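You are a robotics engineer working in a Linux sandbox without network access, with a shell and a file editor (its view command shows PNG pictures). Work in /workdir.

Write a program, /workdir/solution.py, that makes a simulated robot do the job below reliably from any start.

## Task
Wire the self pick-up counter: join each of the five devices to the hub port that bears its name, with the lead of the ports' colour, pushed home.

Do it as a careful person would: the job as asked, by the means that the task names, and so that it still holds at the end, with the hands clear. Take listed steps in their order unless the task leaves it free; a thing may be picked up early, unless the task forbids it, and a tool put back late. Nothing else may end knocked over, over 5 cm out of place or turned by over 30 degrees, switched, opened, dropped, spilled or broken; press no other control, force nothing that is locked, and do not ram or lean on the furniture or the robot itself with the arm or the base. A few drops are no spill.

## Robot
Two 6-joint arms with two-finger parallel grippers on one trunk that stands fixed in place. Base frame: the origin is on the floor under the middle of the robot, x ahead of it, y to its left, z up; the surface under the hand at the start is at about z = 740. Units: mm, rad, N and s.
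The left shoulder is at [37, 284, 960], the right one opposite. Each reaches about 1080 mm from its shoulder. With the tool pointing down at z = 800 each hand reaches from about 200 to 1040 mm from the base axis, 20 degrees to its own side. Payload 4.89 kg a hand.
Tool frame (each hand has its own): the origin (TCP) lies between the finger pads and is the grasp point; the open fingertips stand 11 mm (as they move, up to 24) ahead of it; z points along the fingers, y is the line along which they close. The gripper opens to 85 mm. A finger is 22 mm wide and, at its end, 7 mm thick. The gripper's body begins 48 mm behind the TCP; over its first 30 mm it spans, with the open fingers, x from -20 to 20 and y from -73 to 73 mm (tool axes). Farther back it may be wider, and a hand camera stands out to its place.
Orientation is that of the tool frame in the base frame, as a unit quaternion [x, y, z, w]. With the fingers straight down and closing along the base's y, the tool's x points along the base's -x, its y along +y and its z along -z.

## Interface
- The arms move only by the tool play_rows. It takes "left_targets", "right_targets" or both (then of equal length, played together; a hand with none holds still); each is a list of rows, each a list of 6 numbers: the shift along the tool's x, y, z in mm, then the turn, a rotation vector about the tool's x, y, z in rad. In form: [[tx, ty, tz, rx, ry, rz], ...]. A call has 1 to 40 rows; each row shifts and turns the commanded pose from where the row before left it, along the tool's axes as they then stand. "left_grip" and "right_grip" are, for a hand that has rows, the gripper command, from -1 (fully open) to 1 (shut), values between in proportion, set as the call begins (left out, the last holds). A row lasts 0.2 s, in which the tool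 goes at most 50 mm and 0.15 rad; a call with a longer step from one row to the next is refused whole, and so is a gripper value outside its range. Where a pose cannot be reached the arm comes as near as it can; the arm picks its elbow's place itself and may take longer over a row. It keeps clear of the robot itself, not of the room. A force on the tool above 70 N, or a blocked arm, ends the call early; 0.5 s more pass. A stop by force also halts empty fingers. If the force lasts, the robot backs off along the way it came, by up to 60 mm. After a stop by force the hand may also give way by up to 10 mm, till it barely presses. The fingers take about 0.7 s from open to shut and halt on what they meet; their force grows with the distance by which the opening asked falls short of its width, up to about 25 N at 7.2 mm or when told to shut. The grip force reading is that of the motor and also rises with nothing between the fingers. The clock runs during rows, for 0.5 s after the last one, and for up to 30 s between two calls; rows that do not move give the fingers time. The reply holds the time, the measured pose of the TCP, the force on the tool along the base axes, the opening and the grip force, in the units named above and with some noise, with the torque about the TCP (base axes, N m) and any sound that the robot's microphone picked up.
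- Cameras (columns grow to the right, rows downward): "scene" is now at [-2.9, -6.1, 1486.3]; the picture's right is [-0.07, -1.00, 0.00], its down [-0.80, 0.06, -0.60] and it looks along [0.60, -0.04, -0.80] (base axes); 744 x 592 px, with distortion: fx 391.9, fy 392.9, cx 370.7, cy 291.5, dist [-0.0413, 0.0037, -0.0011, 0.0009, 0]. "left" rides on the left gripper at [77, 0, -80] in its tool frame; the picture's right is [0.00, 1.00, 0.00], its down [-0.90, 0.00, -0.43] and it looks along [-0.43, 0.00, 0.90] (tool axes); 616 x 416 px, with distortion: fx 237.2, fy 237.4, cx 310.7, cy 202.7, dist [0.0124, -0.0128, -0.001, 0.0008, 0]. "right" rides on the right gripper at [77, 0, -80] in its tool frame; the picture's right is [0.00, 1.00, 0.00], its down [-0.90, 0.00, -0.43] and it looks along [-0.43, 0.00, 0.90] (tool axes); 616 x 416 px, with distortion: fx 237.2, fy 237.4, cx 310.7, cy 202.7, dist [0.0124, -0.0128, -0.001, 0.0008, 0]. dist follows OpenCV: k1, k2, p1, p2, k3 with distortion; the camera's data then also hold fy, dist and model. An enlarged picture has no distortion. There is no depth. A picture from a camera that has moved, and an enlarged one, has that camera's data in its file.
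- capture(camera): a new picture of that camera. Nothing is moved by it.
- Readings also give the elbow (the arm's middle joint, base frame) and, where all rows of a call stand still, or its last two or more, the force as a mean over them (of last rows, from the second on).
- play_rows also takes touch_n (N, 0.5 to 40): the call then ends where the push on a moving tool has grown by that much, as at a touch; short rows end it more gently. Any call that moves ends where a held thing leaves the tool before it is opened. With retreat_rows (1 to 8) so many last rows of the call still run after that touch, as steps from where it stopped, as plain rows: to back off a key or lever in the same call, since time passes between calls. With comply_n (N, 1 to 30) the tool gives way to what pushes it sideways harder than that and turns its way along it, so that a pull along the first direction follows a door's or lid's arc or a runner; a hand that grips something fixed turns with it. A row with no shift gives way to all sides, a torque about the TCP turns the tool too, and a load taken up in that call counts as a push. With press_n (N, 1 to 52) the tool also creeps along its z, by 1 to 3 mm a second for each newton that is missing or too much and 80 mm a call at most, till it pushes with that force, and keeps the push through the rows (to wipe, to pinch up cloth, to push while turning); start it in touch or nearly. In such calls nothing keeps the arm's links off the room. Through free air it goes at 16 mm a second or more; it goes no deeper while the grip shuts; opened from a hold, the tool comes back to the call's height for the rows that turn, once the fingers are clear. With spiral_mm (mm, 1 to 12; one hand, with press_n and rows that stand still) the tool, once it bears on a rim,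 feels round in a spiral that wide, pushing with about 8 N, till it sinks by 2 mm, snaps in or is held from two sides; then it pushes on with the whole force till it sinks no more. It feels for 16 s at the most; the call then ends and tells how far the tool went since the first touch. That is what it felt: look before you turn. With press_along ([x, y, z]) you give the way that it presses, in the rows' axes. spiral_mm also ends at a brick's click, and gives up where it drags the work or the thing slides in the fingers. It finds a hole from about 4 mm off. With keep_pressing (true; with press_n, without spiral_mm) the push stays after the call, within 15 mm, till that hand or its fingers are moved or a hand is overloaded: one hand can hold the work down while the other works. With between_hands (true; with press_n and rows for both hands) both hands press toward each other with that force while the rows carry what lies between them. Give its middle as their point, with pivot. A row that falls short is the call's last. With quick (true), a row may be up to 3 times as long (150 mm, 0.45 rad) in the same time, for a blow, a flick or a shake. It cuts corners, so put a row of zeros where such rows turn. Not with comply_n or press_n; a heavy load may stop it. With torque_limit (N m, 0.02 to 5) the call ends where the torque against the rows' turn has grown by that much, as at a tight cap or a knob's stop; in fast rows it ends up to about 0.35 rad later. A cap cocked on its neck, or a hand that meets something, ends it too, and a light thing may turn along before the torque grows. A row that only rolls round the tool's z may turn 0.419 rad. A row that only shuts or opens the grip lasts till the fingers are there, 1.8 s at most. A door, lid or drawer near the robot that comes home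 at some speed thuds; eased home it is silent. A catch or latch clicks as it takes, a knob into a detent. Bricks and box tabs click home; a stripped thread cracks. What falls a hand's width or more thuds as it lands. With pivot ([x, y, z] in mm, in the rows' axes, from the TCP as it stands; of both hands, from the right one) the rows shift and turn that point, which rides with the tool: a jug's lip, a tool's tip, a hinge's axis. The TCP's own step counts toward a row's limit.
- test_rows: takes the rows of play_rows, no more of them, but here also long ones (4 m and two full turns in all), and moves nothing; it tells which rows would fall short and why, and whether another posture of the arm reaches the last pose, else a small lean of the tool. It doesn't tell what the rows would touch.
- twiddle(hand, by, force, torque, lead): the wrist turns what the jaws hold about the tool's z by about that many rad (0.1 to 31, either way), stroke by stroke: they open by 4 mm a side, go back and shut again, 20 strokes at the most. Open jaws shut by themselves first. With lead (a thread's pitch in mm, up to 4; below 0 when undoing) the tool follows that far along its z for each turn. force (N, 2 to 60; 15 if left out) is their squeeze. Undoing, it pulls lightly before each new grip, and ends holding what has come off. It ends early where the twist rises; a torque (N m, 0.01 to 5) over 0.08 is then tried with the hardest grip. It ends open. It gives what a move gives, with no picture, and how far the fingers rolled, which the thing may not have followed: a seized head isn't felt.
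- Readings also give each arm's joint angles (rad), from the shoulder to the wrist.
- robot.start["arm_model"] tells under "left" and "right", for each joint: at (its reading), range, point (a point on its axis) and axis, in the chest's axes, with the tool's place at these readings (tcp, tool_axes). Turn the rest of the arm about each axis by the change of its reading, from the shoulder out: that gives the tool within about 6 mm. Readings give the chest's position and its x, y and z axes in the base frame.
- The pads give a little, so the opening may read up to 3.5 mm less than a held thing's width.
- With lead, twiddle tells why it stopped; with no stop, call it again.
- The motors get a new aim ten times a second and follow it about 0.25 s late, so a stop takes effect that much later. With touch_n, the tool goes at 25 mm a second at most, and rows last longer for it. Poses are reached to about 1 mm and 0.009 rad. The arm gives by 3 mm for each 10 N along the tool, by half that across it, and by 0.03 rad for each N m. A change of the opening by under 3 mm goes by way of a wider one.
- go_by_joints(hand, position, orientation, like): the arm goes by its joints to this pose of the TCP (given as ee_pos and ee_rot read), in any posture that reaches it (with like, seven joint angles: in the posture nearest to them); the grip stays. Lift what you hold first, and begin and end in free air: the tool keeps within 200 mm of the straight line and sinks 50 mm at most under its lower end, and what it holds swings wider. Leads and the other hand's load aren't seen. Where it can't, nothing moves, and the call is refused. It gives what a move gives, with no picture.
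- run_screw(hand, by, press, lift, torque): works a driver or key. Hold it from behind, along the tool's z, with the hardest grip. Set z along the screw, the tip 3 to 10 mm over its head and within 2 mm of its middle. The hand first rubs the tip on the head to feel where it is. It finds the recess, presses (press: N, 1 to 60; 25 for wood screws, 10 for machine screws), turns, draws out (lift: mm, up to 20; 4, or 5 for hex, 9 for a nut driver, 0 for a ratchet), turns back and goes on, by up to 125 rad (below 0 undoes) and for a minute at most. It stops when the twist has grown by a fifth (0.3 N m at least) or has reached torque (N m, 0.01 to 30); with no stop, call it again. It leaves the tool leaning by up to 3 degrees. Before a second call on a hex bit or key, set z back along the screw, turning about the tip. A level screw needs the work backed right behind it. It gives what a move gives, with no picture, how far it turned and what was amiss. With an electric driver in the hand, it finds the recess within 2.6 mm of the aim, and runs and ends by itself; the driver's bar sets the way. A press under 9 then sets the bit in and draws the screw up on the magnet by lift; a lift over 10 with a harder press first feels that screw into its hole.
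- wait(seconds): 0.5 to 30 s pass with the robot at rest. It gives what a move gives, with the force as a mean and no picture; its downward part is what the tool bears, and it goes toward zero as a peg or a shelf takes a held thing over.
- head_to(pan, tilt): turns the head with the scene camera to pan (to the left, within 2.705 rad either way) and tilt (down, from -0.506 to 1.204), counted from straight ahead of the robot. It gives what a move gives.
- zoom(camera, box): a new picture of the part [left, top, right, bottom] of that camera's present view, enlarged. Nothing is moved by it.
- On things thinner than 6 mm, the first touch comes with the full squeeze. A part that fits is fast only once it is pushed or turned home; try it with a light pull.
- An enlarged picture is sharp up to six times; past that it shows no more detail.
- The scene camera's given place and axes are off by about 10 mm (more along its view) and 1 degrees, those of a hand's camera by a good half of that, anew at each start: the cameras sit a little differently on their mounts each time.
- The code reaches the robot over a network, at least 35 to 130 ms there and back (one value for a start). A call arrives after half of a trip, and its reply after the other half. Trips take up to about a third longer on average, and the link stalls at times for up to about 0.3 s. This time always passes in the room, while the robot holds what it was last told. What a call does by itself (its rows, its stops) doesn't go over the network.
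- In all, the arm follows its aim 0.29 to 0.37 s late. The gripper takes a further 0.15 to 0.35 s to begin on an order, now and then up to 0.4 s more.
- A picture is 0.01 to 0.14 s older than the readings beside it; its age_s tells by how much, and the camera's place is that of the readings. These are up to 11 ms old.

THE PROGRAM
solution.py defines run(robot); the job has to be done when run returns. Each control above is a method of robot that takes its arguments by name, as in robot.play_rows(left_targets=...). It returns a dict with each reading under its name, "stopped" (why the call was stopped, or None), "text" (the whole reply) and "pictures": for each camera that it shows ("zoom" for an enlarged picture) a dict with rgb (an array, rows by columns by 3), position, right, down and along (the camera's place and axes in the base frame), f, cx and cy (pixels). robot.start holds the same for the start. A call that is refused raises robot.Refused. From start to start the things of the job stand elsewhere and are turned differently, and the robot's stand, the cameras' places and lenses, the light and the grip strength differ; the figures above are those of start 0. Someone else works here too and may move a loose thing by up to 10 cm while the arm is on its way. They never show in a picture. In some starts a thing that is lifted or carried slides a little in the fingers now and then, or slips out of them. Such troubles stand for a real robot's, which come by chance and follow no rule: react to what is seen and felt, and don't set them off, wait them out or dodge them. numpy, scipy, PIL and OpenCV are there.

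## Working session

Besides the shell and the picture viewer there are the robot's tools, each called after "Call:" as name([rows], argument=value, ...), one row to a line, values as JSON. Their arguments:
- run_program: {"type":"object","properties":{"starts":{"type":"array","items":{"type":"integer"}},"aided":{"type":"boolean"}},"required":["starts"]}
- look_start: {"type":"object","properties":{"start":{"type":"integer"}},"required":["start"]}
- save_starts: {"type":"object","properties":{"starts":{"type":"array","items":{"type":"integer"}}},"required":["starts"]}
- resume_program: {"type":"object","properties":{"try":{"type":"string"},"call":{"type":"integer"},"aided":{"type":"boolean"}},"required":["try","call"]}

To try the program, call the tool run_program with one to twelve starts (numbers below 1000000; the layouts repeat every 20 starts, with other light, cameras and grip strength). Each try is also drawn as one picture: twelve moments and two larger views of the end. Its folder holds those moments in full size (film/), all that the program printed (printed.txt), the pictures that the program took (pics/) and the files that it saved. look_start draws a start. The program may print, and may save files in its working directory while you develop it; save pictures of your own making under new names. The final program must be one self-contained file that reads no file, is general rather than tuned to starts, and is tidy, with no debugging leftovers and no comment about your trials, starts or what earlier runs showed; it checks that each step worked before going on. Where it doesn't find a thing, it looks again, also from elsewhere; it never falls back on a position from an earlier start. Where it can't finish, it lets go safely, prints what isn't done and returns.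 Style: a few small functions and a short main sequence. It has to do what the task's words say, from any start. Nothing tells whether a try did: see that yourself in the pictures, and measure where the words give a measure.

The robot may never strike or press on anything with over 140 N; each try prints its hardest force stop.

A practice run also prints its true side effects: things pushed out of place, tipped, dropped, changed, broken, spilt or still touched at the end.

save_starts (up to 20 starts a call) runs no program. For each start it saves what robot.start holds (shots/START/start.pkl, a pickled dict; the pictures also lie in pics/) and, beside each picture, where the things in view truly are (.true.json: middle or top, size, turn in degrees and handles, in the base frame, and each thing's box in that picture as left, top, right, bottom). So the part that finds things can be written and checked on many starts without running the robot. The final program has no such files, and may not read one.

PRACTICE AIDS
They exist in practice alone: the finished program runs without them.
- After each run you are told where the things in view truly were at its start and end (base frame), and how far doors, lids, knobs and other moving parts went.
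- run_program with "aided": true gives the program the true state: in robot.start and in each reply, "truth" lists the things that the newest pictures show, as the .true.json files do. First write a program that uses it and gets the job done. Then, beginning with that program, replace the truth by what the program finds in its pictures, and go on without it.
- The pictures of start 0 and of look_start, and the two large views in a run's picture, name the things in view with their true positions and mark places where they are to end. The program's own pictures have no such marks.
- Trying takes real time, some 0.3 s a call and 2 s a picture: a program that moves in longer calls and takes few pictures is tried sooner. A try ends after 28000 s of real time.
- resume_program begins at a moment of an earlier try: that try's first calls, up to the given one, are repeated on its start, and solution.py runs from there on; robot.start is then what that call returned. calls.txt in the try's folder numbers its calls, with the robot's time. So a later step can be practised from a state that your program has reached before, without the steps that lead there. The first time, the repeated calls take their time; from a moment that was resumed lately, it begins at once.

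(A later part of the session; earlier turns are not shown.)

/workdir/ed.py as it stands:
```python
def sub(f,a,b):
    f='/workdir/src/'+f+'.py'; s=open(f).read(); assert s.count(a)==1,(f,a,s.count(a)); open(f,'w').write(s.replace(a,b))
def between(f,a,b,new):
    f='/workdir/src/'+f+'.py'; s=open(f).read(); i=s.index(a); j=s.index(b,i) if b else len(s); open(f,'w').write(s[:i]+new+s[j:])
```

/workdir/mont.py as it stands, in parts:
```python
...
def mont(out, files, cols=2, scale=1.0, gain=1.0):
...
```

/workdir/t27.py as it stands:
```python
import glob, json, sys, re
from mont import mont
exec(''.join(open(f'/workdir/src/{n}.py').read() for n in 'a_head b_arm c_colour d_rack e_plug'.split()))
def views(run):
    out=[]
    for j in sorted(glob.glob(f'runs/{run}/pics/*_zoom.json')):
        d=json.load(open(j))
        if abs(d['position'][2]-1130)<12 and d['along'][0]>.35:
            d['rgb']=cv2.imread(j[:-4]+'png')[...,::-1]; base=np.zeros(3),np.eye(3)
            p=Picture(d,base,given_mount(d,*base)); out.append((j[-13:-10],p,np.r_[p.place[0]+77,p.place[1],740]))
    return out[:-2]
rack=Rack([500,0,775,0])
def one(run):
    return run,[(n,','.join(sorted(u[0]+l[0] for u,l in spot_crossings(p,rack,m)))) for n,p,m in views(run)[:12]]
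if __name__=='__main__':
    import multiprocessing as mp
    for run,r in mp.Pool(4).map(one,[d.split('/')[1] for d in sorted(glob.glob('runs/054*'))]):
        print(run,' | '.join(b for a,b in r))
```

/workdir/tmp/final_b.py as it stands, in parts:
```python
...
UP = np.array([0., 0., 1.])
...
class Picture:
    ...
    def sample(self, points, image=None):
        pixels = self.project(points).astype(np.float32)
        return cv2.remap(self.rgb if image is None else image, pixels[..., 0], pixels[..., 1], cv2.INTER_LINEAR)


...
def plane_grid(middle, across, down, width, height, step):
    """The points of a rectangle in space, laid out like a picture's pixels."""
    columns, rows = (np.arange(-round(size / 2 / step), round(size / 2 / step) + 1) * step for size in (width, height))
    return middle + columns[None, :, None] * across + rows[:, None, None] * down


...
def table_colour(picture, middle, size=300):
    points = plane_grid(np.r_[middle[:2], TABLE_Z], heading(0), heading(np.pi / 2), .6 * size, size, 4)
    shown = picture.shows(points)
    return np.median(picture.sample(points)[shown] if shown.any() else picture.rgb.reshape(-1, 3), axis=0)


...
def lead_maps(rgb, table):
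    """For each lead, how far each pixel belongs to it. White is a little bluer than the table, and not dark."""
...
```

```bash
cd /workdir && cat src/f_hand* src/g_main*
```

```text
# ---------------------------------------------------------------- planning

def gripper_outline(opening):
    """Points on the gripper in the tool frame, from its half sizes at heights over the fingertips."""
    finger = opening / 2
    heights = [0, 6, 7, 38, 45, 60, 95, 130]
    widths = [finger + 7, finger + 7, finger + 14, finger + 14, 40 + finger / 2, 52, 67, 67]
    depths = [11, 11, 11, 11, 14, 20, 20, 20]
    return np.array([[x * np.interp(t, heights, depths), y * np.interp(t, heights, widths), FINGER_REACH - t]
                     for t in np.r_[heights, np.arange(3, 130, 4)] for x in (-1, 0, 1) for y in np.linspace(-1, 1, 9)])


def is_clear(rack, seated, place, axes, opening):
    """Whether the gripper can come down to a pose without touching the devices, their plugs or the things beside."""
    points = place + gripper_outline(opening) @ axes.T
    (out, along), rise = rack.locate(points), points[:, 2] - rack.table_z
    hits = (out < 2) & (along > RACK_SPAN[0]) & (along < RACK_SPAN[1]) & (rise < RACK_HEIGHT)
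    hits |= (along < MAT[1]) & (rise < RACK_HEIGHT)
    for index in seated:
        hits |= (out < BLOCK + BOOT + 3) & (np.abs(along - PORTS[index][1]) < 11) & (rise < PORT_RISE + 9)
    return not hits.any()


def pose_on_table(rack, point, axes, opening, least=1.8):
    """The pose with the fingertips at point, drawn back along the fingers as far as the table demands."""
    place = point - FINGER_REACH * axes[:, 2]
    lowest = (place + gripper_outline(opening) @ axes.T)[:, 2].min()
    return place - max(0, rack.table_z + least - lowest) / -axes[2, 2] * axes[:, 2], axes


def plan_grasp(rack, seated, plug, tilt):
    """A grasp with the camera behind the plug, if need be leaning a little sideways off an obstacle."""
    opening = plug.shape.width + 10
    for lean, back in product((0, .09, -.09, .17, -.17), (3, 7)):
        axes = pointing_down(plug.yaw, tilt - plug.pose[4]) @ turn([1, 0, 0], lean)
        tips = plug.place - back * plug.axes[:, 0] + (plug.shape.height / 2 - 2) * axes[:, 2]
        pose = pose_on_table(rack, tips, axes, opening, 1 if lean else 1.8)
        if is_clear(rack, seated, *pose, opening):
            return pose
    return None


def plan_rake(arm, rack, seated, plug, tries):
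    """The poses by which this arm's shut fingers reach behind a plug and draw it towards the table's middle."""
    way = 1 if rack.locate(plug.place)[0] < 130 else -1
    yaw = rack.yaw + np.copysign(np.pi / 2, np.sin(plug.yaw - rack.yaw))
    axes = turn(rack.left, -.6 * way) @ pointing_down(yaw)
    backs = np.roll([30, 45, 15, 0] if way > 0 else [8, 30, 0], -tries)
    for stroke, back, gap in product((85, 55, 35), backs, (26, 20, 14)):
        out, along = rack.locate(plug.place - back * heading(plug.yaw))
        place, _ = pose_on_table(rack, rack.point(max(out - way * gap, 7), along, 0), axes, 0)
        end = place - way * stroke * rack.inward
        stops = [(point, axes) for point in (place + 110 * UP, place, end, end + 110 * UP)]
        if all(is_clear(rack, seated, point, axes, 0) for point in np.linspace(place, end, 9)) and arm.reaches(*stops):
            return stops
    return None


def read_clutter(picture, plug):
    """What lies at each mm along a plug, from 63 mm behind its middle to 57 mm ahead: whether another lead crosses
    there, and how much cable and how much of a thicker thing lie beside it."""
    width, _, tip = plug.shape
    along = heading(plug.yaw)
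    points = plane_grid(plug.place + 3 * UP - 3 * along, along, heading(plug.yaw + np.pi / 2), 120, width + 32, 1.)
    maps = lead_maps(picture.sample(points), table_colour(picture, plug.place, 120))
    maps['white'][16:-16, 76:int(80 + tip)] = 0  # the plug's own metal tip
    anything, sides = np.max(list(maps.values()), axis=0), np.r_[:14, -14:0]

    def crosses(match):
        goes_on = np.convolve(match[sides[5:-5]].mean(axis=0), np.ones(15), 'same') > 1
        return goes_on & (match[19:-19].mean(axis=0) > .35)

    across = np.any([crosses(match) for colour, match in maps.items() if colour != plug.colour], axis=0)
    across[:49] &= maps[plug.colour][14:-14, :49].sum(axis=0) < 2.5  # but not under the plug's own cable
    thick = cv2.morphologyEx(anything, cv2.MORPH_OPEN, np.ones((8, 8)))
    return across, anything[sides[5:-5]].mean(axis=0), thick[sides].mean(axis=0)


def plan_landing(rack, seated, plug, grasp, picture, tries):
    """How far along the plug the fingers come down to miss what lies across it, how far they stay up so as not
    to catch a cable beside it, and how far they then draw it back so that its tip lifts nothing."""
    (place, axes), (width, _, tip) = grasp, plug.shape
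    across, beside, thick = read_clutter(picture, plug)
    clutter = np.convolve(across + beside + 5 * thick, np.ones(27), 'same')
    shifts = [shift for shift in range(-44, 45, 2)
              if is_clear(rack, seated, place + shift * heading(plug.yaw), axes, width + 10)]
    second = any(PORTS[index][0] == plug.colour for index in seated)

    def cost(shift):
        trapped = 3 * across[47:60 + shift].sum() * (shift > 0) + 6 * second * across[27:min(71 + shift, 60)].sum()
        return clutter[60 + shift] + trapped + abs(shift) / 12 + tries ** 2 * np.sin(shift / 9 + 2 * tries)

    landing = min(shifts, key=cost)
    covered = np.flatnonzero(across[:int(80 + tip)] & (np.arange(80 + tip) >= min(47, 60 + landing)))
    withdrawal = min(85 + tip - covered[0], 4 - min(shifts)) if covered.size else 0
    clearance = (place + FINGER_REACH * axes[:, 2])[2] - rack.table_z
    crowded = landing or beside[47:74].max() > .08
    return landing, max(0, 5.3 - clearance) if crowded else 0, withdrawal


def plan_lay(rack, colour, start, hang, lane=HANG_LANES[0]):
    """The poses that take a lead's first plug from start to its device. The lead is drawn out from under the others
    and, with hang, lifted and laid down afresh. The plug turns low over the table, so that the cable doesn't twist."""
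    way, along = outward(colour), PORTS[device_port(colour)][1]
    far = DRAW_LEFT if way > 0 else DRAW_RIGHT
    stops = [(lane, far, height, 1) for height in ((150, 230, 150) if colour == 'green' else (150,))]
    if hang:
        stops = [(lane, rack.locate(start)[1], 150, 0), *stops]
        stops += [(lane, far - way * back, height, 1)
                  for back, height in ((340, 535), (340, 480), (225, 375), (85, 205), (0, 140))]
    stops += [(100, .9 * far + .1 * along, 130, .3), (60, .55 * far + .45 * along, 100, 0), (50, along, 80, 0)]
    return [(rack.point(*place), pointing_down(rack.yaw + way * turned * np.pi / 2)) for *place, turned in stops]


def plan_fold(rack, plug, index):
    """The poses that take a lead's second plug to its port. The arc is the higher, the more slack it makes,
    so that the cable folds instead of pushing."""
    other_end = rack.port(mate(index))
    slack = np.linalg.norm(plug.place - other_end) - np.linalg.norm(rack.port(index) - other_end)
    height = np.clip(85 + .55 * slack, 125, 220)
    along = (rack.locate(plug.place)[1] + PORTS[index][1]) / 2
    half_turned = pointing_down(rack.yaw + np.angle(np.exp(1j * (plug.yaw - rack.yaw))) / 2)
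    return [(rack.point(100, along, height), half_turned),
            (rack.point(50, PORTS[index][1], .45 * height + 60), pointing_down(rack.yaw))]


def plan_carry(rack, seated, plug):
    """The port for a plug, the side of the hand that suits best, and the poses on the way there."""
    index, side = device_port(plug.colour), outward(plug.colour)
    if index not in seated and mate(index) not in seated:
        points_inward = side * heading(plug.yaw) @ rack.left < -.3
        return index, side, plan_lay(rack, plug.colour, plug.place, hang=points_inward)
    index = mate(index) if index in seated else index
    return index, plug.place[1] + rack.port(index)[1], plan_fold(rack, plug, index)


def reachable_grasp(arm, rack, seated, plug):
    """The most upright grasp by which this arm can take a plug all the way to its port, or None."""
    index, _, stops = plan_carry(rack, seated, plug)
    grasps = filter(None, (plan_grasp(rack, seated, plug, tilt) for tilt in TILTS))
    return next(((place, axes) for place, axes in grasps
                 if arm.reaches((place + 95 * UP, axes), place - 8 * rack.inward, place + 55 * UP, *stops,
                                rack.point(17, PORTS[index][1], 55))), None)


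# ---------------------------------------------------------------- handling a plug

def inspect(arm, rack, seated, rough):
    """Looks at a plug from its side and from above; returns its pose and the picture from above, or None."""
    axes = pointing_down(rough.yaw)
    over = rough.place + axes @ [-70, 0, -143]
    beside = 100 * np.copysign(1, axes[:, 1] @ (rack.point(150, 0, 0) - rough.place)) * axes[:, 1]
    pictures = []
    for place in (over + beside, over):
        arm.move((place, axes), rest=2, opening=85)
        pictures.append(arm.look_at(rough.place))
    found = spot_plugs(pictures[1], rack, rough.place, 130, [rough.colour], seated)
    plug = found and fit_plug(pictures, rack, found[0])
    return (plug, pictures[1]) if plug and plug.doubt < .16 else (None, None)


def rise(arm, rack):
    """Goes straight up until the fingers are clear of the devices."""
    arm.move(np.r_[arm.aim[:2], max(arm.aim[2], rack.table_z + 125)], step=20)


def rake(arm, rack, stops):
    """Sets the shut fingers on the table, a little farther on if they meet a cable, and draws them along."""
    over, (start, _), (end, _), _ = stops
    if arm.move(over, opening=0) and arm.move(start + 25 * UP, step=10):
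        if not arm.move(start, step=5, touch_n=5):
            start = start + .14 * (end - start)
            arm.move(arm.aim + 6 * UP, start + 12 * UP, step=6)
            arm.move(start, step=5, touch_n=5)
        arm.move(arm.aim + end - start + UP, step=5, touch_n=15)
    rise(arm, rack)


def close_in(arm, plug, grasp, landing):
    """Brings the open fingers down around a plug, pushing aside what lies across it; tells whether they got there."""
    (place, axes), along = grasp, heading(plug.yaw)
    start = place + landing * along
    arm.move((start + 95 * UP, axes), opening=plug.shape.width + 10)
    arm.move((start + 22 * UP, axes), step=10)
    if np.linalg.norm(arm.place - start - 22 * UP) > 8:
        return False
    arm.move(start, step=5, touch_n=10)
    if arm.place[2] > start[2] + 4:
        return False
    if landing:
        arm.move(place - 5 * np.sign(landing) * along, place, step=4, touch_n=12)
    return True


def pick(arm, plug, grasp, landing, shallow, withdrawal):
    """Takes a plug and lifts it a little. Returns its place and direction in the tool frame, or None if the fingers
    hold anything other than just the plug."""
    (width, height, _), along = plug.shape, heading(plug.yaw)
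    if not close_in(arm, plug, (grasp[0] + shallow * UP, grasp[1]), landing):
        return None
    arm.grip(0)
    offset, direction = hold_of(arm, plug)
    drawn_back = arm.aim - withdrawal * along
    arm.move(arm.aim + 3 * UP, drawn_back + 3 * UP, drawn_back + 14 * UP, step=6)
    if height - 1.5 < arm.read('opening') < width + .95:
        roll = np.pi / 2 * lies_on_side(arm, plug)
        held = Plug(plug.colour, np.r_[arm.place + arm.axes @ offset, plug.pose[3:5], roll])
        slid, hidden = lag(arm.look_at(held.place - 20 * along), held, 22, (-22, 16), 45)
        if abs(slid) < 8 and hidden < .2:
            return offset - slid * direction * (slid < -3), direction
    arm.move(arm.aim - 12 * UP, step=7)
    return None


def hold_of(arm, plug):
    """A plug's place and direction in the tool frame, once the fingers have centred it."""
    return (plug.place - arm.place) @ arm.axes * [1, 0, 1], plug.axes[:, 0] @ arm.axes


def levelled(hold, yaw):
    """The tool's axes at which the held plug lies level and points towards yaw."""
    _, direction = hold
    return pointing_down(yaw, np.arctan2(direction[2], -direction[0]))


def lies_on_side(arm, plug):
    width, height, _ = plug.shape
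    return width > height and arm.read('opening') < (width + height) / 2


def put_down(arm, rack):
    """Lowers the held plug onto the table in front of the rack."""
    point = rack.point(105, np.clip(rack.locate(arm.place)[1], -380, 300), 5)
    place, axes = pose_on_table(rack, point, pointing_down(rack.yaw), arm.read('opening') + 10)
    arm.move(arm.aim + 30 * UP, (place + 70 * UP, axes), step=20)
    arm.move(place + 20 * UP, step=10)
    arm.move(place, step=5, touch_n=4)


def roll_over(arm, helper, rack, plug, hold):
    """For a plug that is held by its top and bottom: the other hand takes its tip and rolls it by a quarter, while
    this one opens and shuts again. The hands meet in a V, since a wrist that lies level may lock."""
    yaw, pitch = rack.yaw + helper.side * np.pi / 2, .75
    middle = rack.point(150, np.clip(rack.locate(plug.place)[1], -80, 80), 170)
    axes, facing = levelled(hold, yaw) @ turn([0, 1, 0], -pitch), pointing_down(yaw, pitch - np.pi / 2)
    tip, near, away = (middle - (BLOCK / 2 + FINGER_REACH + gap) * facing[:, 2] for gap in (1.5, 24, 80))
    over = middle, pointing_down(rack.yaw)
    if not arm.move(arm.aim + 50 * UP, over, (middle - axes @ hold[0], axes), step=20):
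        return
    if helper.move((away, facing), step=25, opening=24) and helper.move(near, step=12, rest=1):
        helper.move(tip, step=4, touch_n=3)
        helper.grip(0)
        if helper.read('opening') > 1:
            arm.grip(plug.shape.width + 12)
            helper.move((helper.aim, facing @ turn(UP, helper.side * np.pi / 2)), rest=1)
            arm.grip(0)
        helper.grip(24)
        helper.move(away, step=12)
    park(helper)
    arm.move(over)


def push_home(arm, rack, home):
    """Pushes the held plug along its port to the tool's place home and on; tells whether it snapped in."""
    still_pressing = arm.move(home + 10 * rack.inward, step=1.2, touch_n=22)
    snapped = arm.heard('snap')
    if still_pressing:
        arm.move(arm.aim + min(0, arm.read('force') @ rack.inward + 3) / 3.3 * rack.inward, step=2)
    return snapped


def plug_in(arm, rack, plug, hold, index):
    """Brings the held plug down in front of its port and pushes it in, feeling for the hole if need be."""
    axes = levelled(hold, rack.yaw)
    home = seated_plug(rack, index).place - axes @ hold[0]
    before = home - (plug.shape.tip + 5) * rack.inward
    if not (arm.move((before - 12 * rack.inward, axes), step=14) and arm.move(before, step=4, rest=1)):
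        return False
    snapped = push_home(arm, rack, home)
    if not snapped and arm.read('opening') > 5:
        arm.move(arm.aim - 2 * rack.inward, step=2)
        arm.move(rest=3, press_n=24, press_along=(rack.inward @ axes).tolist(), spiral_mm=6)
        snapped = arm.heard('snap')
    if not snapped:
        arm.move(arm.aim - 30 * rack.inward, step=4)
    return snapped


def take_seated(arm, rack, index):
    """Grips a plug in its port; returns its place and direction in the tool frame, or None."""
    plug = seated_plug(rack, index)
    width, height, _ = plug.shape
    place = plug.place - 3 * rack.inward + (FINGER_REACH + 2 - height / 2) * UP
    arm.move((place + 95 * UP, pointing_down(rack.yaw)), opening=width + 10)
    arm.move(place + 22 * UP, step=10)
    if arm.move(place, step=5, touch_n=6):
        arm.grip(0)
        arm.move(rest=2)
        if abs(arm.read('opening') - width) < 1.2:
            return hold_of(arm, plug)
    return None


def let_go(arm, rack, plug):
    arm.grip(max(arm.read('opening') + 4, plug.shape.width + 9))
    rise(arm, rack)


# ---------------------------------------------------------------- looking over the table

def is_empty(views, rack, index):
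    """Whether a port is in view and has no plug of its colour."""
    colour, along = PORTS[index]
    width, height, _ = PLUGS[colour]
    points = plane_grid(rack.point(18, along, PORT_RISE + height / 2), rack.left, rack.inward, width - 6, 12, 1.)
    shares = [lead_maps(picture.sample(points), table_colour(picture, rack.point(130, along, 0)))[colour].mean()
              for picture, _ in views if picture.shows(points).all()]
    return max(shares, default=1) <= .5


def overlook(arms, rack, out, shift):
    """A picture of each half of the table, with the point under the hand that took it; the left one first."""
    views = {}
    for arm in sorted(arms, key=lambda arm: arm.side * arm.place[1]):
        middle = rack.point(out, arm.side * 205 - 20 + shift, 0)
        arm.travel(middle + 310 * UP, rack.yaw)
        views[arm.name] = arm.look((118, 0, 503, 260)), middle
    return [views[name] for name in HANDS]


def survey(arms, rack, seated, shift):
    """Returns the ports that still hold their plugs, the loose plugs, and the crossings of leads."""
    views = overlook(arms, rack, 145, shift)
    seated = {index for index in seated if not is_empty(views, rack, index)}
    colours = {colour for index, (colour, _) in enumerate(PORTS) if index not in seated}
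    seen = [plug for picture, middle in views for plug in spot_plugs(picture, rack, middle, 600, colours, seated)]
    plugs = []
    for plug in sorted(seen, key=lambda plug: plug.doubt):
        if all(other.colour != plug.colour or np.linalg.norm(other.place - plug.place) > 22 for other in plugs):
            plugs.append(plug)
    return seated, plugs, {pair for picture, middle in views for pair in spot_crossings(picture, rack, middle)}


def standing_out(arms, rack, seated):
    """The ports whose plugs, seen from straight above, are in but not home."""
    (left, _), (right, _) = overlook(arms, rack, -45, 0)
    return {index for index in seated
            if lag(left if PORTS[index][1] > -20 else right, seated_plug(rack, index), 0, (-4, 12), 90)[0] > 1.9}


# ---------------------------------------------------------------- the job

def choose_plug(rack, plugs, crossings, tries):
    """Yellow, then red, then the leads to the right from the rack outward, but an upper one before a lower one and
    one at the table's edge before its neighbour. A lead's outer plug goes first, unless it is hard to take."""
    covered = {lower for upper, lower in crossings if upper not in LEFT_LEADS}
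    on_top = {upper for upper, lower in crossings if lower in LEFT_LEADS} - {lower for _, lower in crossings}

    def cost(plug):
        lane = np.mean([rack.locate(other.place)[0] for other in plugs if other.colour == plug.colour])
        order = -1 if plug.colour in on_top else 2 + min(lane, 220 - lane / 10) / 100 + 2 * (plug.colour in covered)
        order = LEFT_LEADS.index(plug.colour) if plug.colour in LEFT_LEADS else order
        ahead = outward(plug.colour) * rack.locate(plug.place)[1]
        trouble = .3 * plug.cover + .1 * tries(plug) + 30 * max(0, plug.doubt - .4)
        return order + .25 * (ahead < 0) - .0006 * max(ahead, 0) + trouble

    return min((plug for plug in plugs if tries(plug) < MOST_TRIES), key=cost, default=None)


def arm_for(arms, side, plan):
    """The first arm, beginning on that side, for which plan finds a way, and that way. The other arm is parked."""
    for arm, other in (arms, arms[::-1])[::1 if side > 0 else -1]:
        park(other)
        way = plan(arm)
        if way:
            return arm, way
    return None, None


def bring_in(arms, rack, seated, plug, tries):
    """Rakes a plug that can't be taken where it lies towards the middle of the table."""
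    arm, stops = arm_for(arms, plug.place[1], lambda arm: plan_rake(arm, rack, seated, plug, tries))
    if arm:
        rake(arm, rack, stops)


def deliver(arm, rack, plug, hold, index, stops):
    """Carries the held plug through stops and plugs it in, or else puts it down; returns the ports it filled."""
    if not lies_on_side(arm, plug) and arm.move(*stops, step=20) and plug_in(arm, rack, plug, hold, index):
        return {index}
    if arm.read('opening') > 5:
        put_down(arm, rack)
    return set()


def wire(arms, rack, seated, rough, tries):
    """Tries to put one loose plug into its port, or else to make it easier to take; returns the ports now filled."""
    _, side, _ = plan_carry(rack, seated, rough)
    arm, _ = arm_for(arms, side, lambda arm: reachable_grasp(arm, rack, seated, rough))
    plug, picture = inspect(arm, rack, seated, rough) if arm else (rough, None)
    grasp = arm and plug and reachable_grasp(arm, rack, seated, plug)
    if grasp:
        hold = pick(arm, plug, grasp, *plan_landing(rack, seated, plug, grasp, picture, tries))
        if hold and lies_on_side(arm, plug):
            roll_over(arm, next(other for other in arms if other is not arm), rack, plug, hold)
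        if hold:
            index, _, stops = plan_carry(rack, seated, plug)
            seated = seated | deliver(arm, rack, plug, hold, index, [arm.aim + 40 * UP, *stops])
        let_go(arm, rack, plug)
    elif plug:
        bring_in(arms, rack, seated, plug, tries)
    return seated


def lay_afresh(arms, rack, seated, index, lane):
    """Brings back the free end of a lead: pulls its other plug, lays the lead down anew and plugs that in again."""
    plug = seated_plug(rack, index)
    stops = plan_lay(rack, plug.colour, plug.place, True, lane)
    over = plug.place + 20 * UP, pointing_down(rack.yaw)
    arm, _ = arm_for(arms, outward(plug.colour), lambda arm: arm.reaches(over, *stops))
    if arm:
        hold = take_seated(arm, rack, index)
        if hold and arm.move(arm.aim - 30 * rack.inward, step=3):
            seated = seated | deliver(arm, rack, plug, hold, device_port(plug.colour), stops)
        let_go(arm, rack, plug)
    return seated


def press_again(arms, rack, index):
    """Pushes a plug that stands in its port home."""
    plug = seated_plug(rack, index)
    arm, _ = arm_for(arms, plug.place[1], lambda arm: arm.reaches((plug.place + 20 * UP, pointing_down(rack.yaw))))
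    if arm:
        if take_seated(arm, rack, index):
            push_home(arm, rack, arm.aim)
        let_go(arm, rack, plug)


def wire_all(arms, rack, seated):
    """Takes one plug after another, looking over the table each time, and finishes a lead before it begins the next;
    returns the ports that hold their plugs."""
    failed, hung, crossings, stalled = [], [], set(), 0

    def tries(plug):
        alone = any(PORTS[index][0] == plug.colour for index in seated)
        return sum(other.colour == plug.colour and (alone or np.linalg.norm(other.place - plug.place) < 70)
                   for other in failed)

    for _ in range(MOST_ROUNDS):
        seated, plugs, seen = survey(arms, rack, seated, (0, 45, -45)[stalled % 3])
        crossings = {pair for pair in crossings | seen if not any(PORTS[index][0] in pair for index in seated)}
        half_done = next((index for index in seated
                          if mate(index) not in seated and hung.count(index) < len(HANG_LANES)), None)
        wanted = [plug for plug in plugs if half_done is None or plug.colour == PORTS[half_done][0]]
        plug = choose_plug(rack, wanted, crossings, tries)
        if half_done is not None and stalled > (2 if plug else 0):
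            seated = lay_afresh(arms, rack, seated, half_done, HANG_LANES[hung.count(half_done)])
            hung, failed, stalled = hung + [half_done], [], 0
        elif plug:
            before, seated = seated, wire(arms, rack, seated, plug, tries(plug))
            failed = [other for other in failed + [plug] if seated == before or other.colour != plug.colour]
            stalled = stalled + 1 if seated == before else 0
        elif len(seated) == len(PORTS) or stalled > 2:
            break
        else:
            stalled += 1
    return seated


def report(home):
    missing = [f'{colour} at the {"hub" if index in HUB else "device"}'
               for index, (colour, _) in enumerate(PORTS) if index not in home]
    print('Not plugged home: ' + ', '.join(missing) if missing else 'All five leads are plugged in.')


def run(robot):
    arms = [Arm(robot, name) for name in HANDS]
    rack = find_rack(robot, arms)
    if rack is None:
        print('Not done: the ports were not found, and no lead is plugged in.')
        return
    seated, loose = set(), set()
    for _ in range(MOST_CHECKS):
        for index in loose:
            press_again(arms, rack, index)
        seated = wire_all(arms, rack, seated)
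        loose = standing_out(arms, rack, seated)
        if len(seated - loose) == len(PORTS):
            break
    for arm in arms:
        park(arm)
    report(seated - loose)
```

```bash
cd /workdir && cat src/d_rack.py | sed -n 1,140p; cat mont.py cz.py; time python t27.py
```

```text
# ---------------------------------------------------------------- the rack

class Rack:
    """The row of devices; its origin is the hub's middle port."""

    def __init__(self, pose):
        self.pose = np.array(pose, float)
        self.origin, self.yaw = self.pose[:3], self.pose[3]
        self.inward, self.left = heading(self.yaw), heading(self.yaw + np.pi / 2)
        self.table_z = self.origin[2] - PORT_RISE

    def point(self, out, along, rise):
        """The point that far out from the front, to the left of the origin, and over the table."""
        return self.origin - out * self.inward + along * self.left + (rise - PORT_RISE) * UP

    def port(self, index):
        return self.point(0, PORTS[index][1], PORT_RISE)

    def locate(self, point):
        """How far out from the front and how far to the left a point lies."""
        return (self.origin - point) @ self.inward, (point - self.origin) @ self.left


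def spot_rack(picture):
    """Roughly finds the row of coloured ports in a wide picture, or returns None."""
    step, middle = 2., np.array([600., 0., TABLE_Z + PORT_RISE])
    table = table_colour(picture, middle - [130, 0, 0])
    best = (0, None)
    for yaw in np.radians(np.arange(-15, 15.1, 1.5)):
        points = plane_grid(middle, heading(yaw + np.pi / 2), heading(yaw), 1400, 700, step)
        rgb = picture.sample(points)
        maps = {colour: cv2.blur(likeness(rgb, table, colour), (9, 7)) for colour in TINTS}
        score = np.mean([np.roll(np.minimum(cv2.dilate(maps[colour], np.ones((3, 5))), .25), -round(along / step), 1)
                         for colour, along in PORTS if colour in TINTS], axis=0)
        score = cv2.blur(score, (3, 3)) / .25
        if score.max() > best[0]:
            best = (score.max(), np.r_[points[np.unravel_index(score.argmax(), score.shape)], yaw])
    return Rack(best[1]) if best[0] > .62 else None


def port_by_colour(picture, rack, index):
    """The pixel at the middle of a port's plate, looked for widely by its colour."""
    points = plane_grid(rack.port(index), rack.left, UP, 76, 70, 1.)
    if PORTS[index][0] not in TINTS or picture.shows(points).mean() < .8:
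        return None
    table = table_colour(picture, rack.point(100, PORTS[index][1], 0))
    match = np.minimum(likeness(picture.sample(points), table, PORTS[index][0]), .35) / .35
    inner, outer = cv2.blur(match, (23, 19)), cv2.blur(match, (33, 29))
    score = cv2.GaussianBlur(2 * inner - outer, (0, 0), 1.5)
    return picture.project(points[np.unravel_index(score.argmax(), score.shape)]) if score.max() > .35 else None


def port_by_edges(picture, rack, index):
    """The pixel at the middle of a port's plate, measured closely by its four edges."""
    step, (width, height) = .2, PORT_PLATE
    points = plane_grid(rack.port(index), rack.left, UP, width + 9, height + 9, step)
    if not picture.shows(points).all():
        return None
    patch = cv2.GaussianBlur(picture.sample(points), (0, 0), 1.5)
    offsets = []
    for image, size, other in ((patch, width, height), (patch.transpose(1, 0, 2), height, width)):
        row, band = len(image) // 2, int((other / 2 - 5) / step)
        slope = np.linalg.norm(np.gradient(image[row - band:row + band + 1].mean(axis=0), axis=0), axis=1)
        places = (np.arange(len(slope)) - len(slope) // 2) * step
        shifts = np.arange(-3, 3.01, .05)
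        low, high = (np.interp(shifts + sign * size / 2, places, slope) for sign in (-1, 1))
        fit = np.sqrt(low * high)
        if fit.max() < 1.2 or abs(shifts[fit.argmax()]) > 2.8:
            return None
        weight = np.maximum(fit - .7 * fit.max(), 0) * (np.abs(shifts - shifts[fit.argmax()]) < 1)
        offsets.append(shifts @ weight / weight.sum())
    return picture.project(rack.port(index) + offsets[0] * rack.left + offsets[1] * UP)


def adjust(arms, views, rack, finder, tolerance):
    """Fits the rack's pose and both cameras' mounts to the ports seen; also returns the misfits."""
    seen = [(arm, picture, index, finder(picture, rack, index))
            for arm, picture in views for index in range(len(PORTS))]
    seen = [sight for sight in seen if sight[3] is not None]

    def apply(values):
        for number, arm in enumerate(arms):
            arm.mount = values[4 + 6 * number:10 + 6 * number]
        for arm, picture in views:
            picture.set_mount(arm.mount)
        return Rack(values[:4])

    def misfits(values):
        trial = apply(values)
        priors = [(arm.mount - arm.given_mount) / [30, 30, 30, .04, .04, .04] for arm in arms]
        priors.append([(trial.table_z - TABLE_Z) / 4])
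        return np.concatenate([(picture.project(trial.port(index)) - pixel) / tolerance
                               for _, picture, index, pixel in seen] + priors)

    fit = least_squares(misfits, np.concatenate([rack.pose] + [arm.mount for arm in arms]),
                        loss='soft_l1' if tolerance > 1 else 'cauchy', x_scale='jac')
    errors = np.hypot(*fit.fun[:2 * len(seen)].reshape(-1, 2).T) * tolerance
    return apply(fit.x), [(arm, index, error) for (arm, _, index, _), error in zip(seen, errors)]


def measure_rack(arms, rack):
    """Looks at the ports from several sides with each hand, which also calibrates the hands' cameras."""
    views = []
    for arm in arms:
        for along, azimuth, elevation, roll in ((250, .0, .75, .0), (140, .45, .6, -.25), (20, -.4, .65, .3),
                                                (0, .3, .5, .35), (100, -.1, .85, -.4)):
            target = rack.point(0, arm.side * along - 25, PORT_RISE - 12)
            arm.move(arm.viewpoint(target, rack.yaw + arm.side * azimuth, elevation, 215, arm.side * roll), rest=3)
            views.append((arm, arm.look((126, 10, 496, 260))))
        park(arm)
    for finder, tolerance in ((port_by_colour, 3), (port_by_colour, 3), (port_by_edges, 1), (port_by_edges, .5)):
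        rack, misfits = adjust(arms, views, rack, finder, tolerance)
    good = min(sum(error < 1.5 for seer, _, error in misfits if seer is arm) for arm in arms)
    return rack if good >= 10 else None


def park(arm):
    place = np.array([420., arm.side * 640, 1060])
    if np.linalg.norm(arm.place - place) > 20:
        arm.travel(place, 0)


def find_rack(robot, arms):
    """Finds the rack with the head's camera, looking again from other angles if need be, and measures it."""
    for arm in arms:
        park(arm)
    for angles in (None, (0., .85), (.25, 1.), (-.25, 1.)):
        if angles:
            robot.head_to(pan=angles[0], tilt=angles[1])
        data = robot.zoom(camera='scene', box=[110, 90, 634, 507])['pictures']['zoom']
        base = np.zeros(3), np.eye(3)
        rack = spot_rack(Picture(data, base, given_mount(data, *base)))
        rack = rack and measure_rack(arms, rack)
        if rack:
            return rack
    return None


import sys, cv2, numpy as np, os
def mont(out, files, cols=2, scale=1.0, gain=1.0):
    ims=[]
    for f in files:
        im=cv2.imread(f) if isinstance(f,str) else f
        if scale!=1: im=cv2.resize(im,None,fx=scale,fy=scale,interpolation=cv2.INTER_AREA if scale<1 else cv2.INTER_CUBIC)
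        im=np.clip(im*gain,0,255).astype(np.uint8)
        if isinstance(f,str): cv2.putText(im,os.path.basename(f)[:-4],(4,16),0,0.5,(0,255,255),1)
        ims.append(im)
    h=max(i.shape[0] for i in ims); w=max(i.shape[1] for i in ims)
    rows=(len(ims)+cols-1)//cols
    M=np.zeros((rows*h,cols*w,3),np.uint8)
    for k,i in enumerate(ims): M[k//cols*h:k//cols*h+i.shape[0],k%cols*w:k%cols*w+i.shape[1]]=i
    cv2.imwrite(out,M)
if __name__=='__main__':
    mont(sys.argv[1],sys.argv[5:],int(sys.argv[2]),float(sys.argv[3]),float(sys.argv[4]))
# cz.py run cols scale from to : montage of a clean run's zooms between two calls
import sys,glob,cv2
from mont import mont
run=sys.argv[1]
Z=[int(l.split()[0]) for l in open(f'runs/{run}/calls.txt') if l.split()[3]=='zoom']
P=sorted(glob.glob(f'runs/{run}/pics/*_zoom.png')); assert len(Z)==len(P),(len(Z),len(P))
ims=[]
for z,p in zip(Z,P):
    if int(sys.argv[4])<=z<=int(sys.argv[5]):
        im=cv2.imread(p); cv2.putText(im,str(z),(4,40),0,1.4,(0,255,255),3); ims.append(im)
mont('tmp/a.png',ims,int(sys.argv[2]),float(sys.argv[3]),1.2)
054_start230  |  | yw |  | yg,yp,yr,yw |  | yg,yp,yr,yw |  | rp,wp,yg,yp,yr |  |  | rp,wp,yp,yr,yw
054_start231  | yg | yg,yr |  | wg,yg,yr |  | yg,yp,yr |  | yg,yp,yr |  | yg,yp,yr | 
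054_start232 gw,wg | gw,wg | gw,wg,yr | gw,wg | wg,yg,yp,yr | gw | rp,wg,yg,yp,yr | gw | rp,wg,yr,yw | gw | gw | wg,yr,yw
054_start233 gy | rp | gp,rp,wp |  | gp,gr,gy,rp,wp |  | yr | gp,gr,rp,wp | yp,yr | gp,gr,rp,wp | rp,yp,yr | gp
054_start234 wg |  | yr | wg | gy,yg,yp,yr | wg | gy,yg,yp,yr,yw | wg | gy,yg,yp,yr | wg | rp,yg,yp,yr | wg
054_start235  |  | yr |  | yg,yp,yr |  | gr,wr,yg,yp,yr |  | rg,yg,yp,yr |  | gp | yr
054_start236  | yg | yg,yr |  | yr |  | yg,yp,yr |  | yg,yw |  | rg,rp,wp,yg,yp,yr | 
054_start237 yg |  | yr,yw |  | yg,yp,yr,yw |  | yg,yr |  | rg,yg,yp,yr,yw |  | gp | yp,yr,yw
054_start238  | rp | yr,yw | rp | yw | rp | yg,yp,yr,yw | rp | rp,wp,yg,yp,yr,yw |  | rp,yg,yp,yr,yw | 
054_start239  |  | yr |  | yg,yp,yr |  | yg,yp,yr |  | rp,wp,yg,yp,yr |  | pg | yg,yr
real	0m6.364s
user	0m11.118s
sys	0m0.806s
```

```bash
cd /workdir && cat > t28.py <<'E'
from t27 import *
lines = [cv2.line(np.zeros((41, 41), np.uint8), (0, 20 - rise), (40, 20 + rise), 1) for rise in range(-20, 21, 2)]
def bridged(mask):
    return np.any([cv2.morphologyEx(np.uint8(mask), cv2.MORPH_CLOSE, line) for line in lines], axis=0)
ims=[]
for run,k in (('054_start230',8),('054_start236',10),('054_start239',8),('054_start234',0)):
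    n,picture,middle=views(run)[k]
    points = plane_grid(middle + 4 * UP, rack.left, rack.inward, 480, 270, 1.)
    rgb=picture.sample(points)
    maps = lead_maps(rgb, table_colour(picture, middle))
    low='purple' if k else 'green'
    mask = cv2.morphologyEx(np.uint8(maps[low] > .5), cv2.MORPH_OPEN, np.ones((2, 2)))
    _, labels, boxes, _ = cv2.connectedComponentsWithStats(mask)
    pieces = [labels == label for label in np.flatnonzero((boxes[:, 2] > 32) & (boxes[:, 4] > 150))[1:]]
    gaps = bridged(np.any(pieces, axis=0)) & ~np.any([bridged(piece) for piece in pieces], axis=0)
    v=np.zeros(rgb.shape,np.uint8); v[gaps]=(0,90,0); v[mask>0]=(200,0,200); v[maps['white']>.5]=255; v[(maps['white']>.5)&gaps]=(0,0,255)
    print(run,((maps['white']>.5)&gaps).sum())
    ims+=[np.uint8(np.clip(rgb[...,::-1],0,255))[::-1,::-1].copy(),v[::-1,::-1].copy()]
mont('tmp/a.png',ims,2,1.6)
E
python t28.py
```

```text
054_start230 23
054_start236 25
054_start239 21
054_start234 32
```

View /workdir/tmp/a.png

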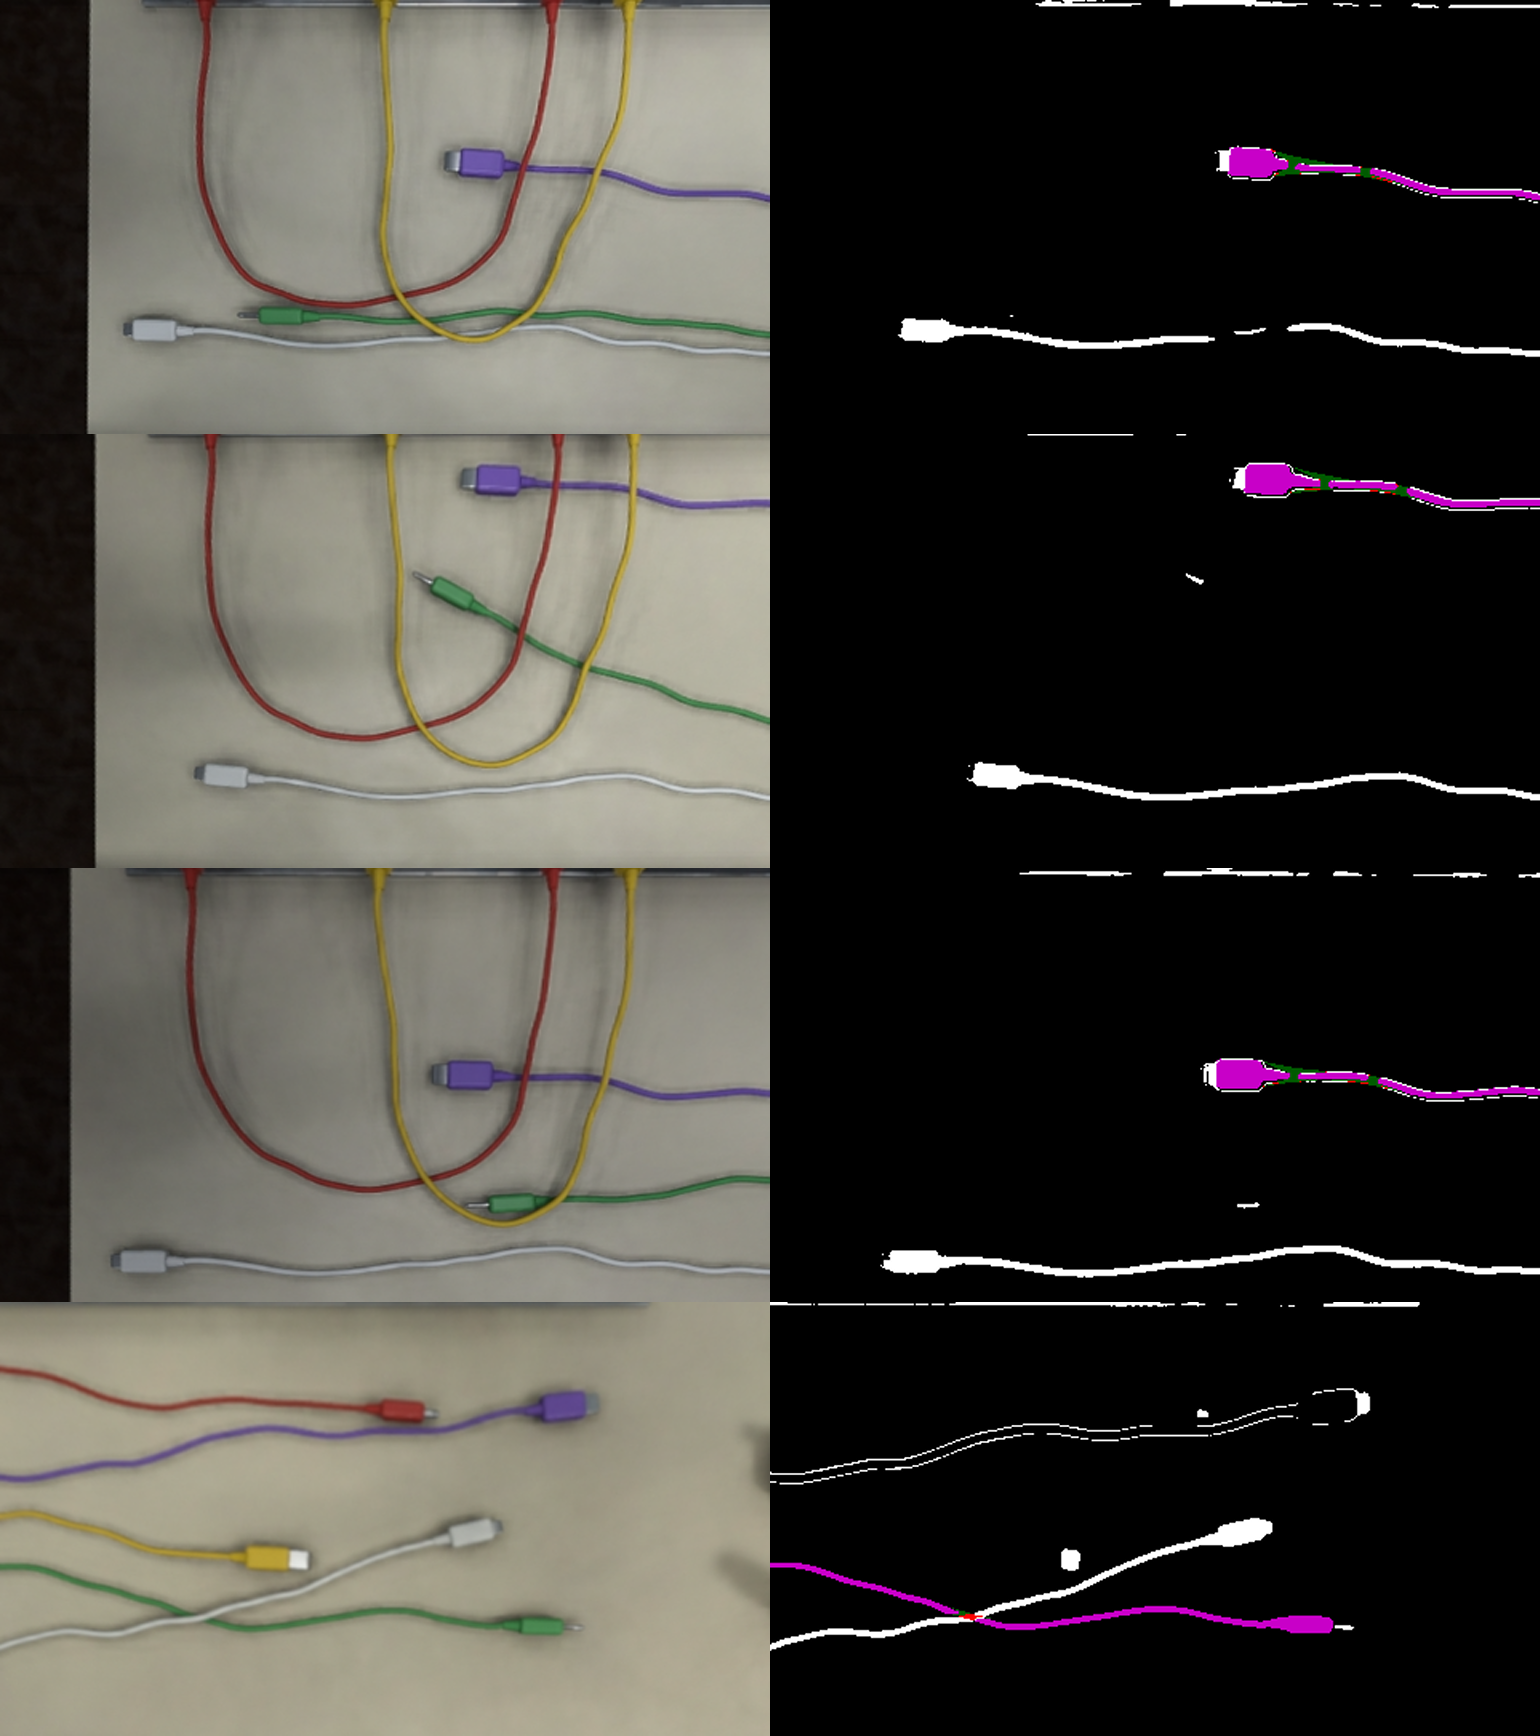

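```bash
cd /workdir && cat > tmp/e1.py <<'E'
from ed import *
between('e_plug','    pairs = set()\n    for lower, match','    return pairs','''    def long_pieces(match):
        mask = cv2.morphologyEx(np.uint8(match > .5), cv2.MORPH_OPEN, np.ones((2, 2)))
        _, labels, boxes, _ = cv2.connectedComponentsWithStats(mask)
        return [labels == label for label in np.flatnonzero((boxes[:, 2] > 32) & (boxes[:, 4] > 150))[1:]]

    pieces, pairs = {colour: long_pieces(match) for colour, match in maps.items()}, set()
    for lower, own in pieces.items():
        if len(own) > 1:
            gaps = bridged(np.any(own, axis=0)) & ~np.any([bridged(piece) for piece in own], axis=0)
            pairs |= {(upper, lower) for upper in pieces if sum(piece[gaps].sum() for piece in pieces[upper]) > 18}
''')
E
PYTHONPATH=. python tmp/e1.py && python t27.py
```

```text
054_start230  |  | yw |  | yg,yp,yr,yw |  | yg,yp,yr,yw |  | rp,yg,yp,yr |  |  | rp,yp,yr,yw
054_start231  | yg | yg,yr |  | yg,yr |  | yg,yp,yr |  | yg,yp,yr |  | yg,yp,yr | 
054_start232 gw,wg | gw,wg | gw,wg,yr | gw,wg | wg,yg,yp,yr | gw | rp,wg,yg,yp,yr | gw | rp,wg,yp,yr,yw | gw | gw,wg | wg,yr,yw
054_start233 gy | rp | gp,rp |  | gp,gr,gy,rp |  | yr | gp,gr,rp | yp,yr | gp,gr,rp | rp,yp,yr | gp
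054_start234 wg |  | yr | wg | gy,yg,yp,yr | wg | gy,yg,yp,yr,yw | wg | gy,yg,yp,yr | wg | rp,yg,yp | wg
054_start235  |  | yr |  | yg,yp,yr |  | gr,yg,yp,yr |  | rg,yg,yp,yr |  | gp | yr
054_start236  | yg | yg,yr |  | yr |  | yg,yp,yr |  | yg,yw |  | rg,rp,yg,yp,yr | 
054_start237 yg |  | yr,yw |  | yg,yp,yr,yw |  | yg,yr |  | rg,yg,yp,yr,yw |  | gp | yp,yr,yw
054_start238  | rp | yr,yw | rp | yr,yw | rp | yg,yp,yr,yw | rp | rp,yg,yp,yr,yw |  | rp,yg,yp,yr,yw | 
054_start239  |  | yr |  | yg,yp,yr |  | yg,yp,yr |  | rp,yg,yp,yr |  | pg | yg,yr
```

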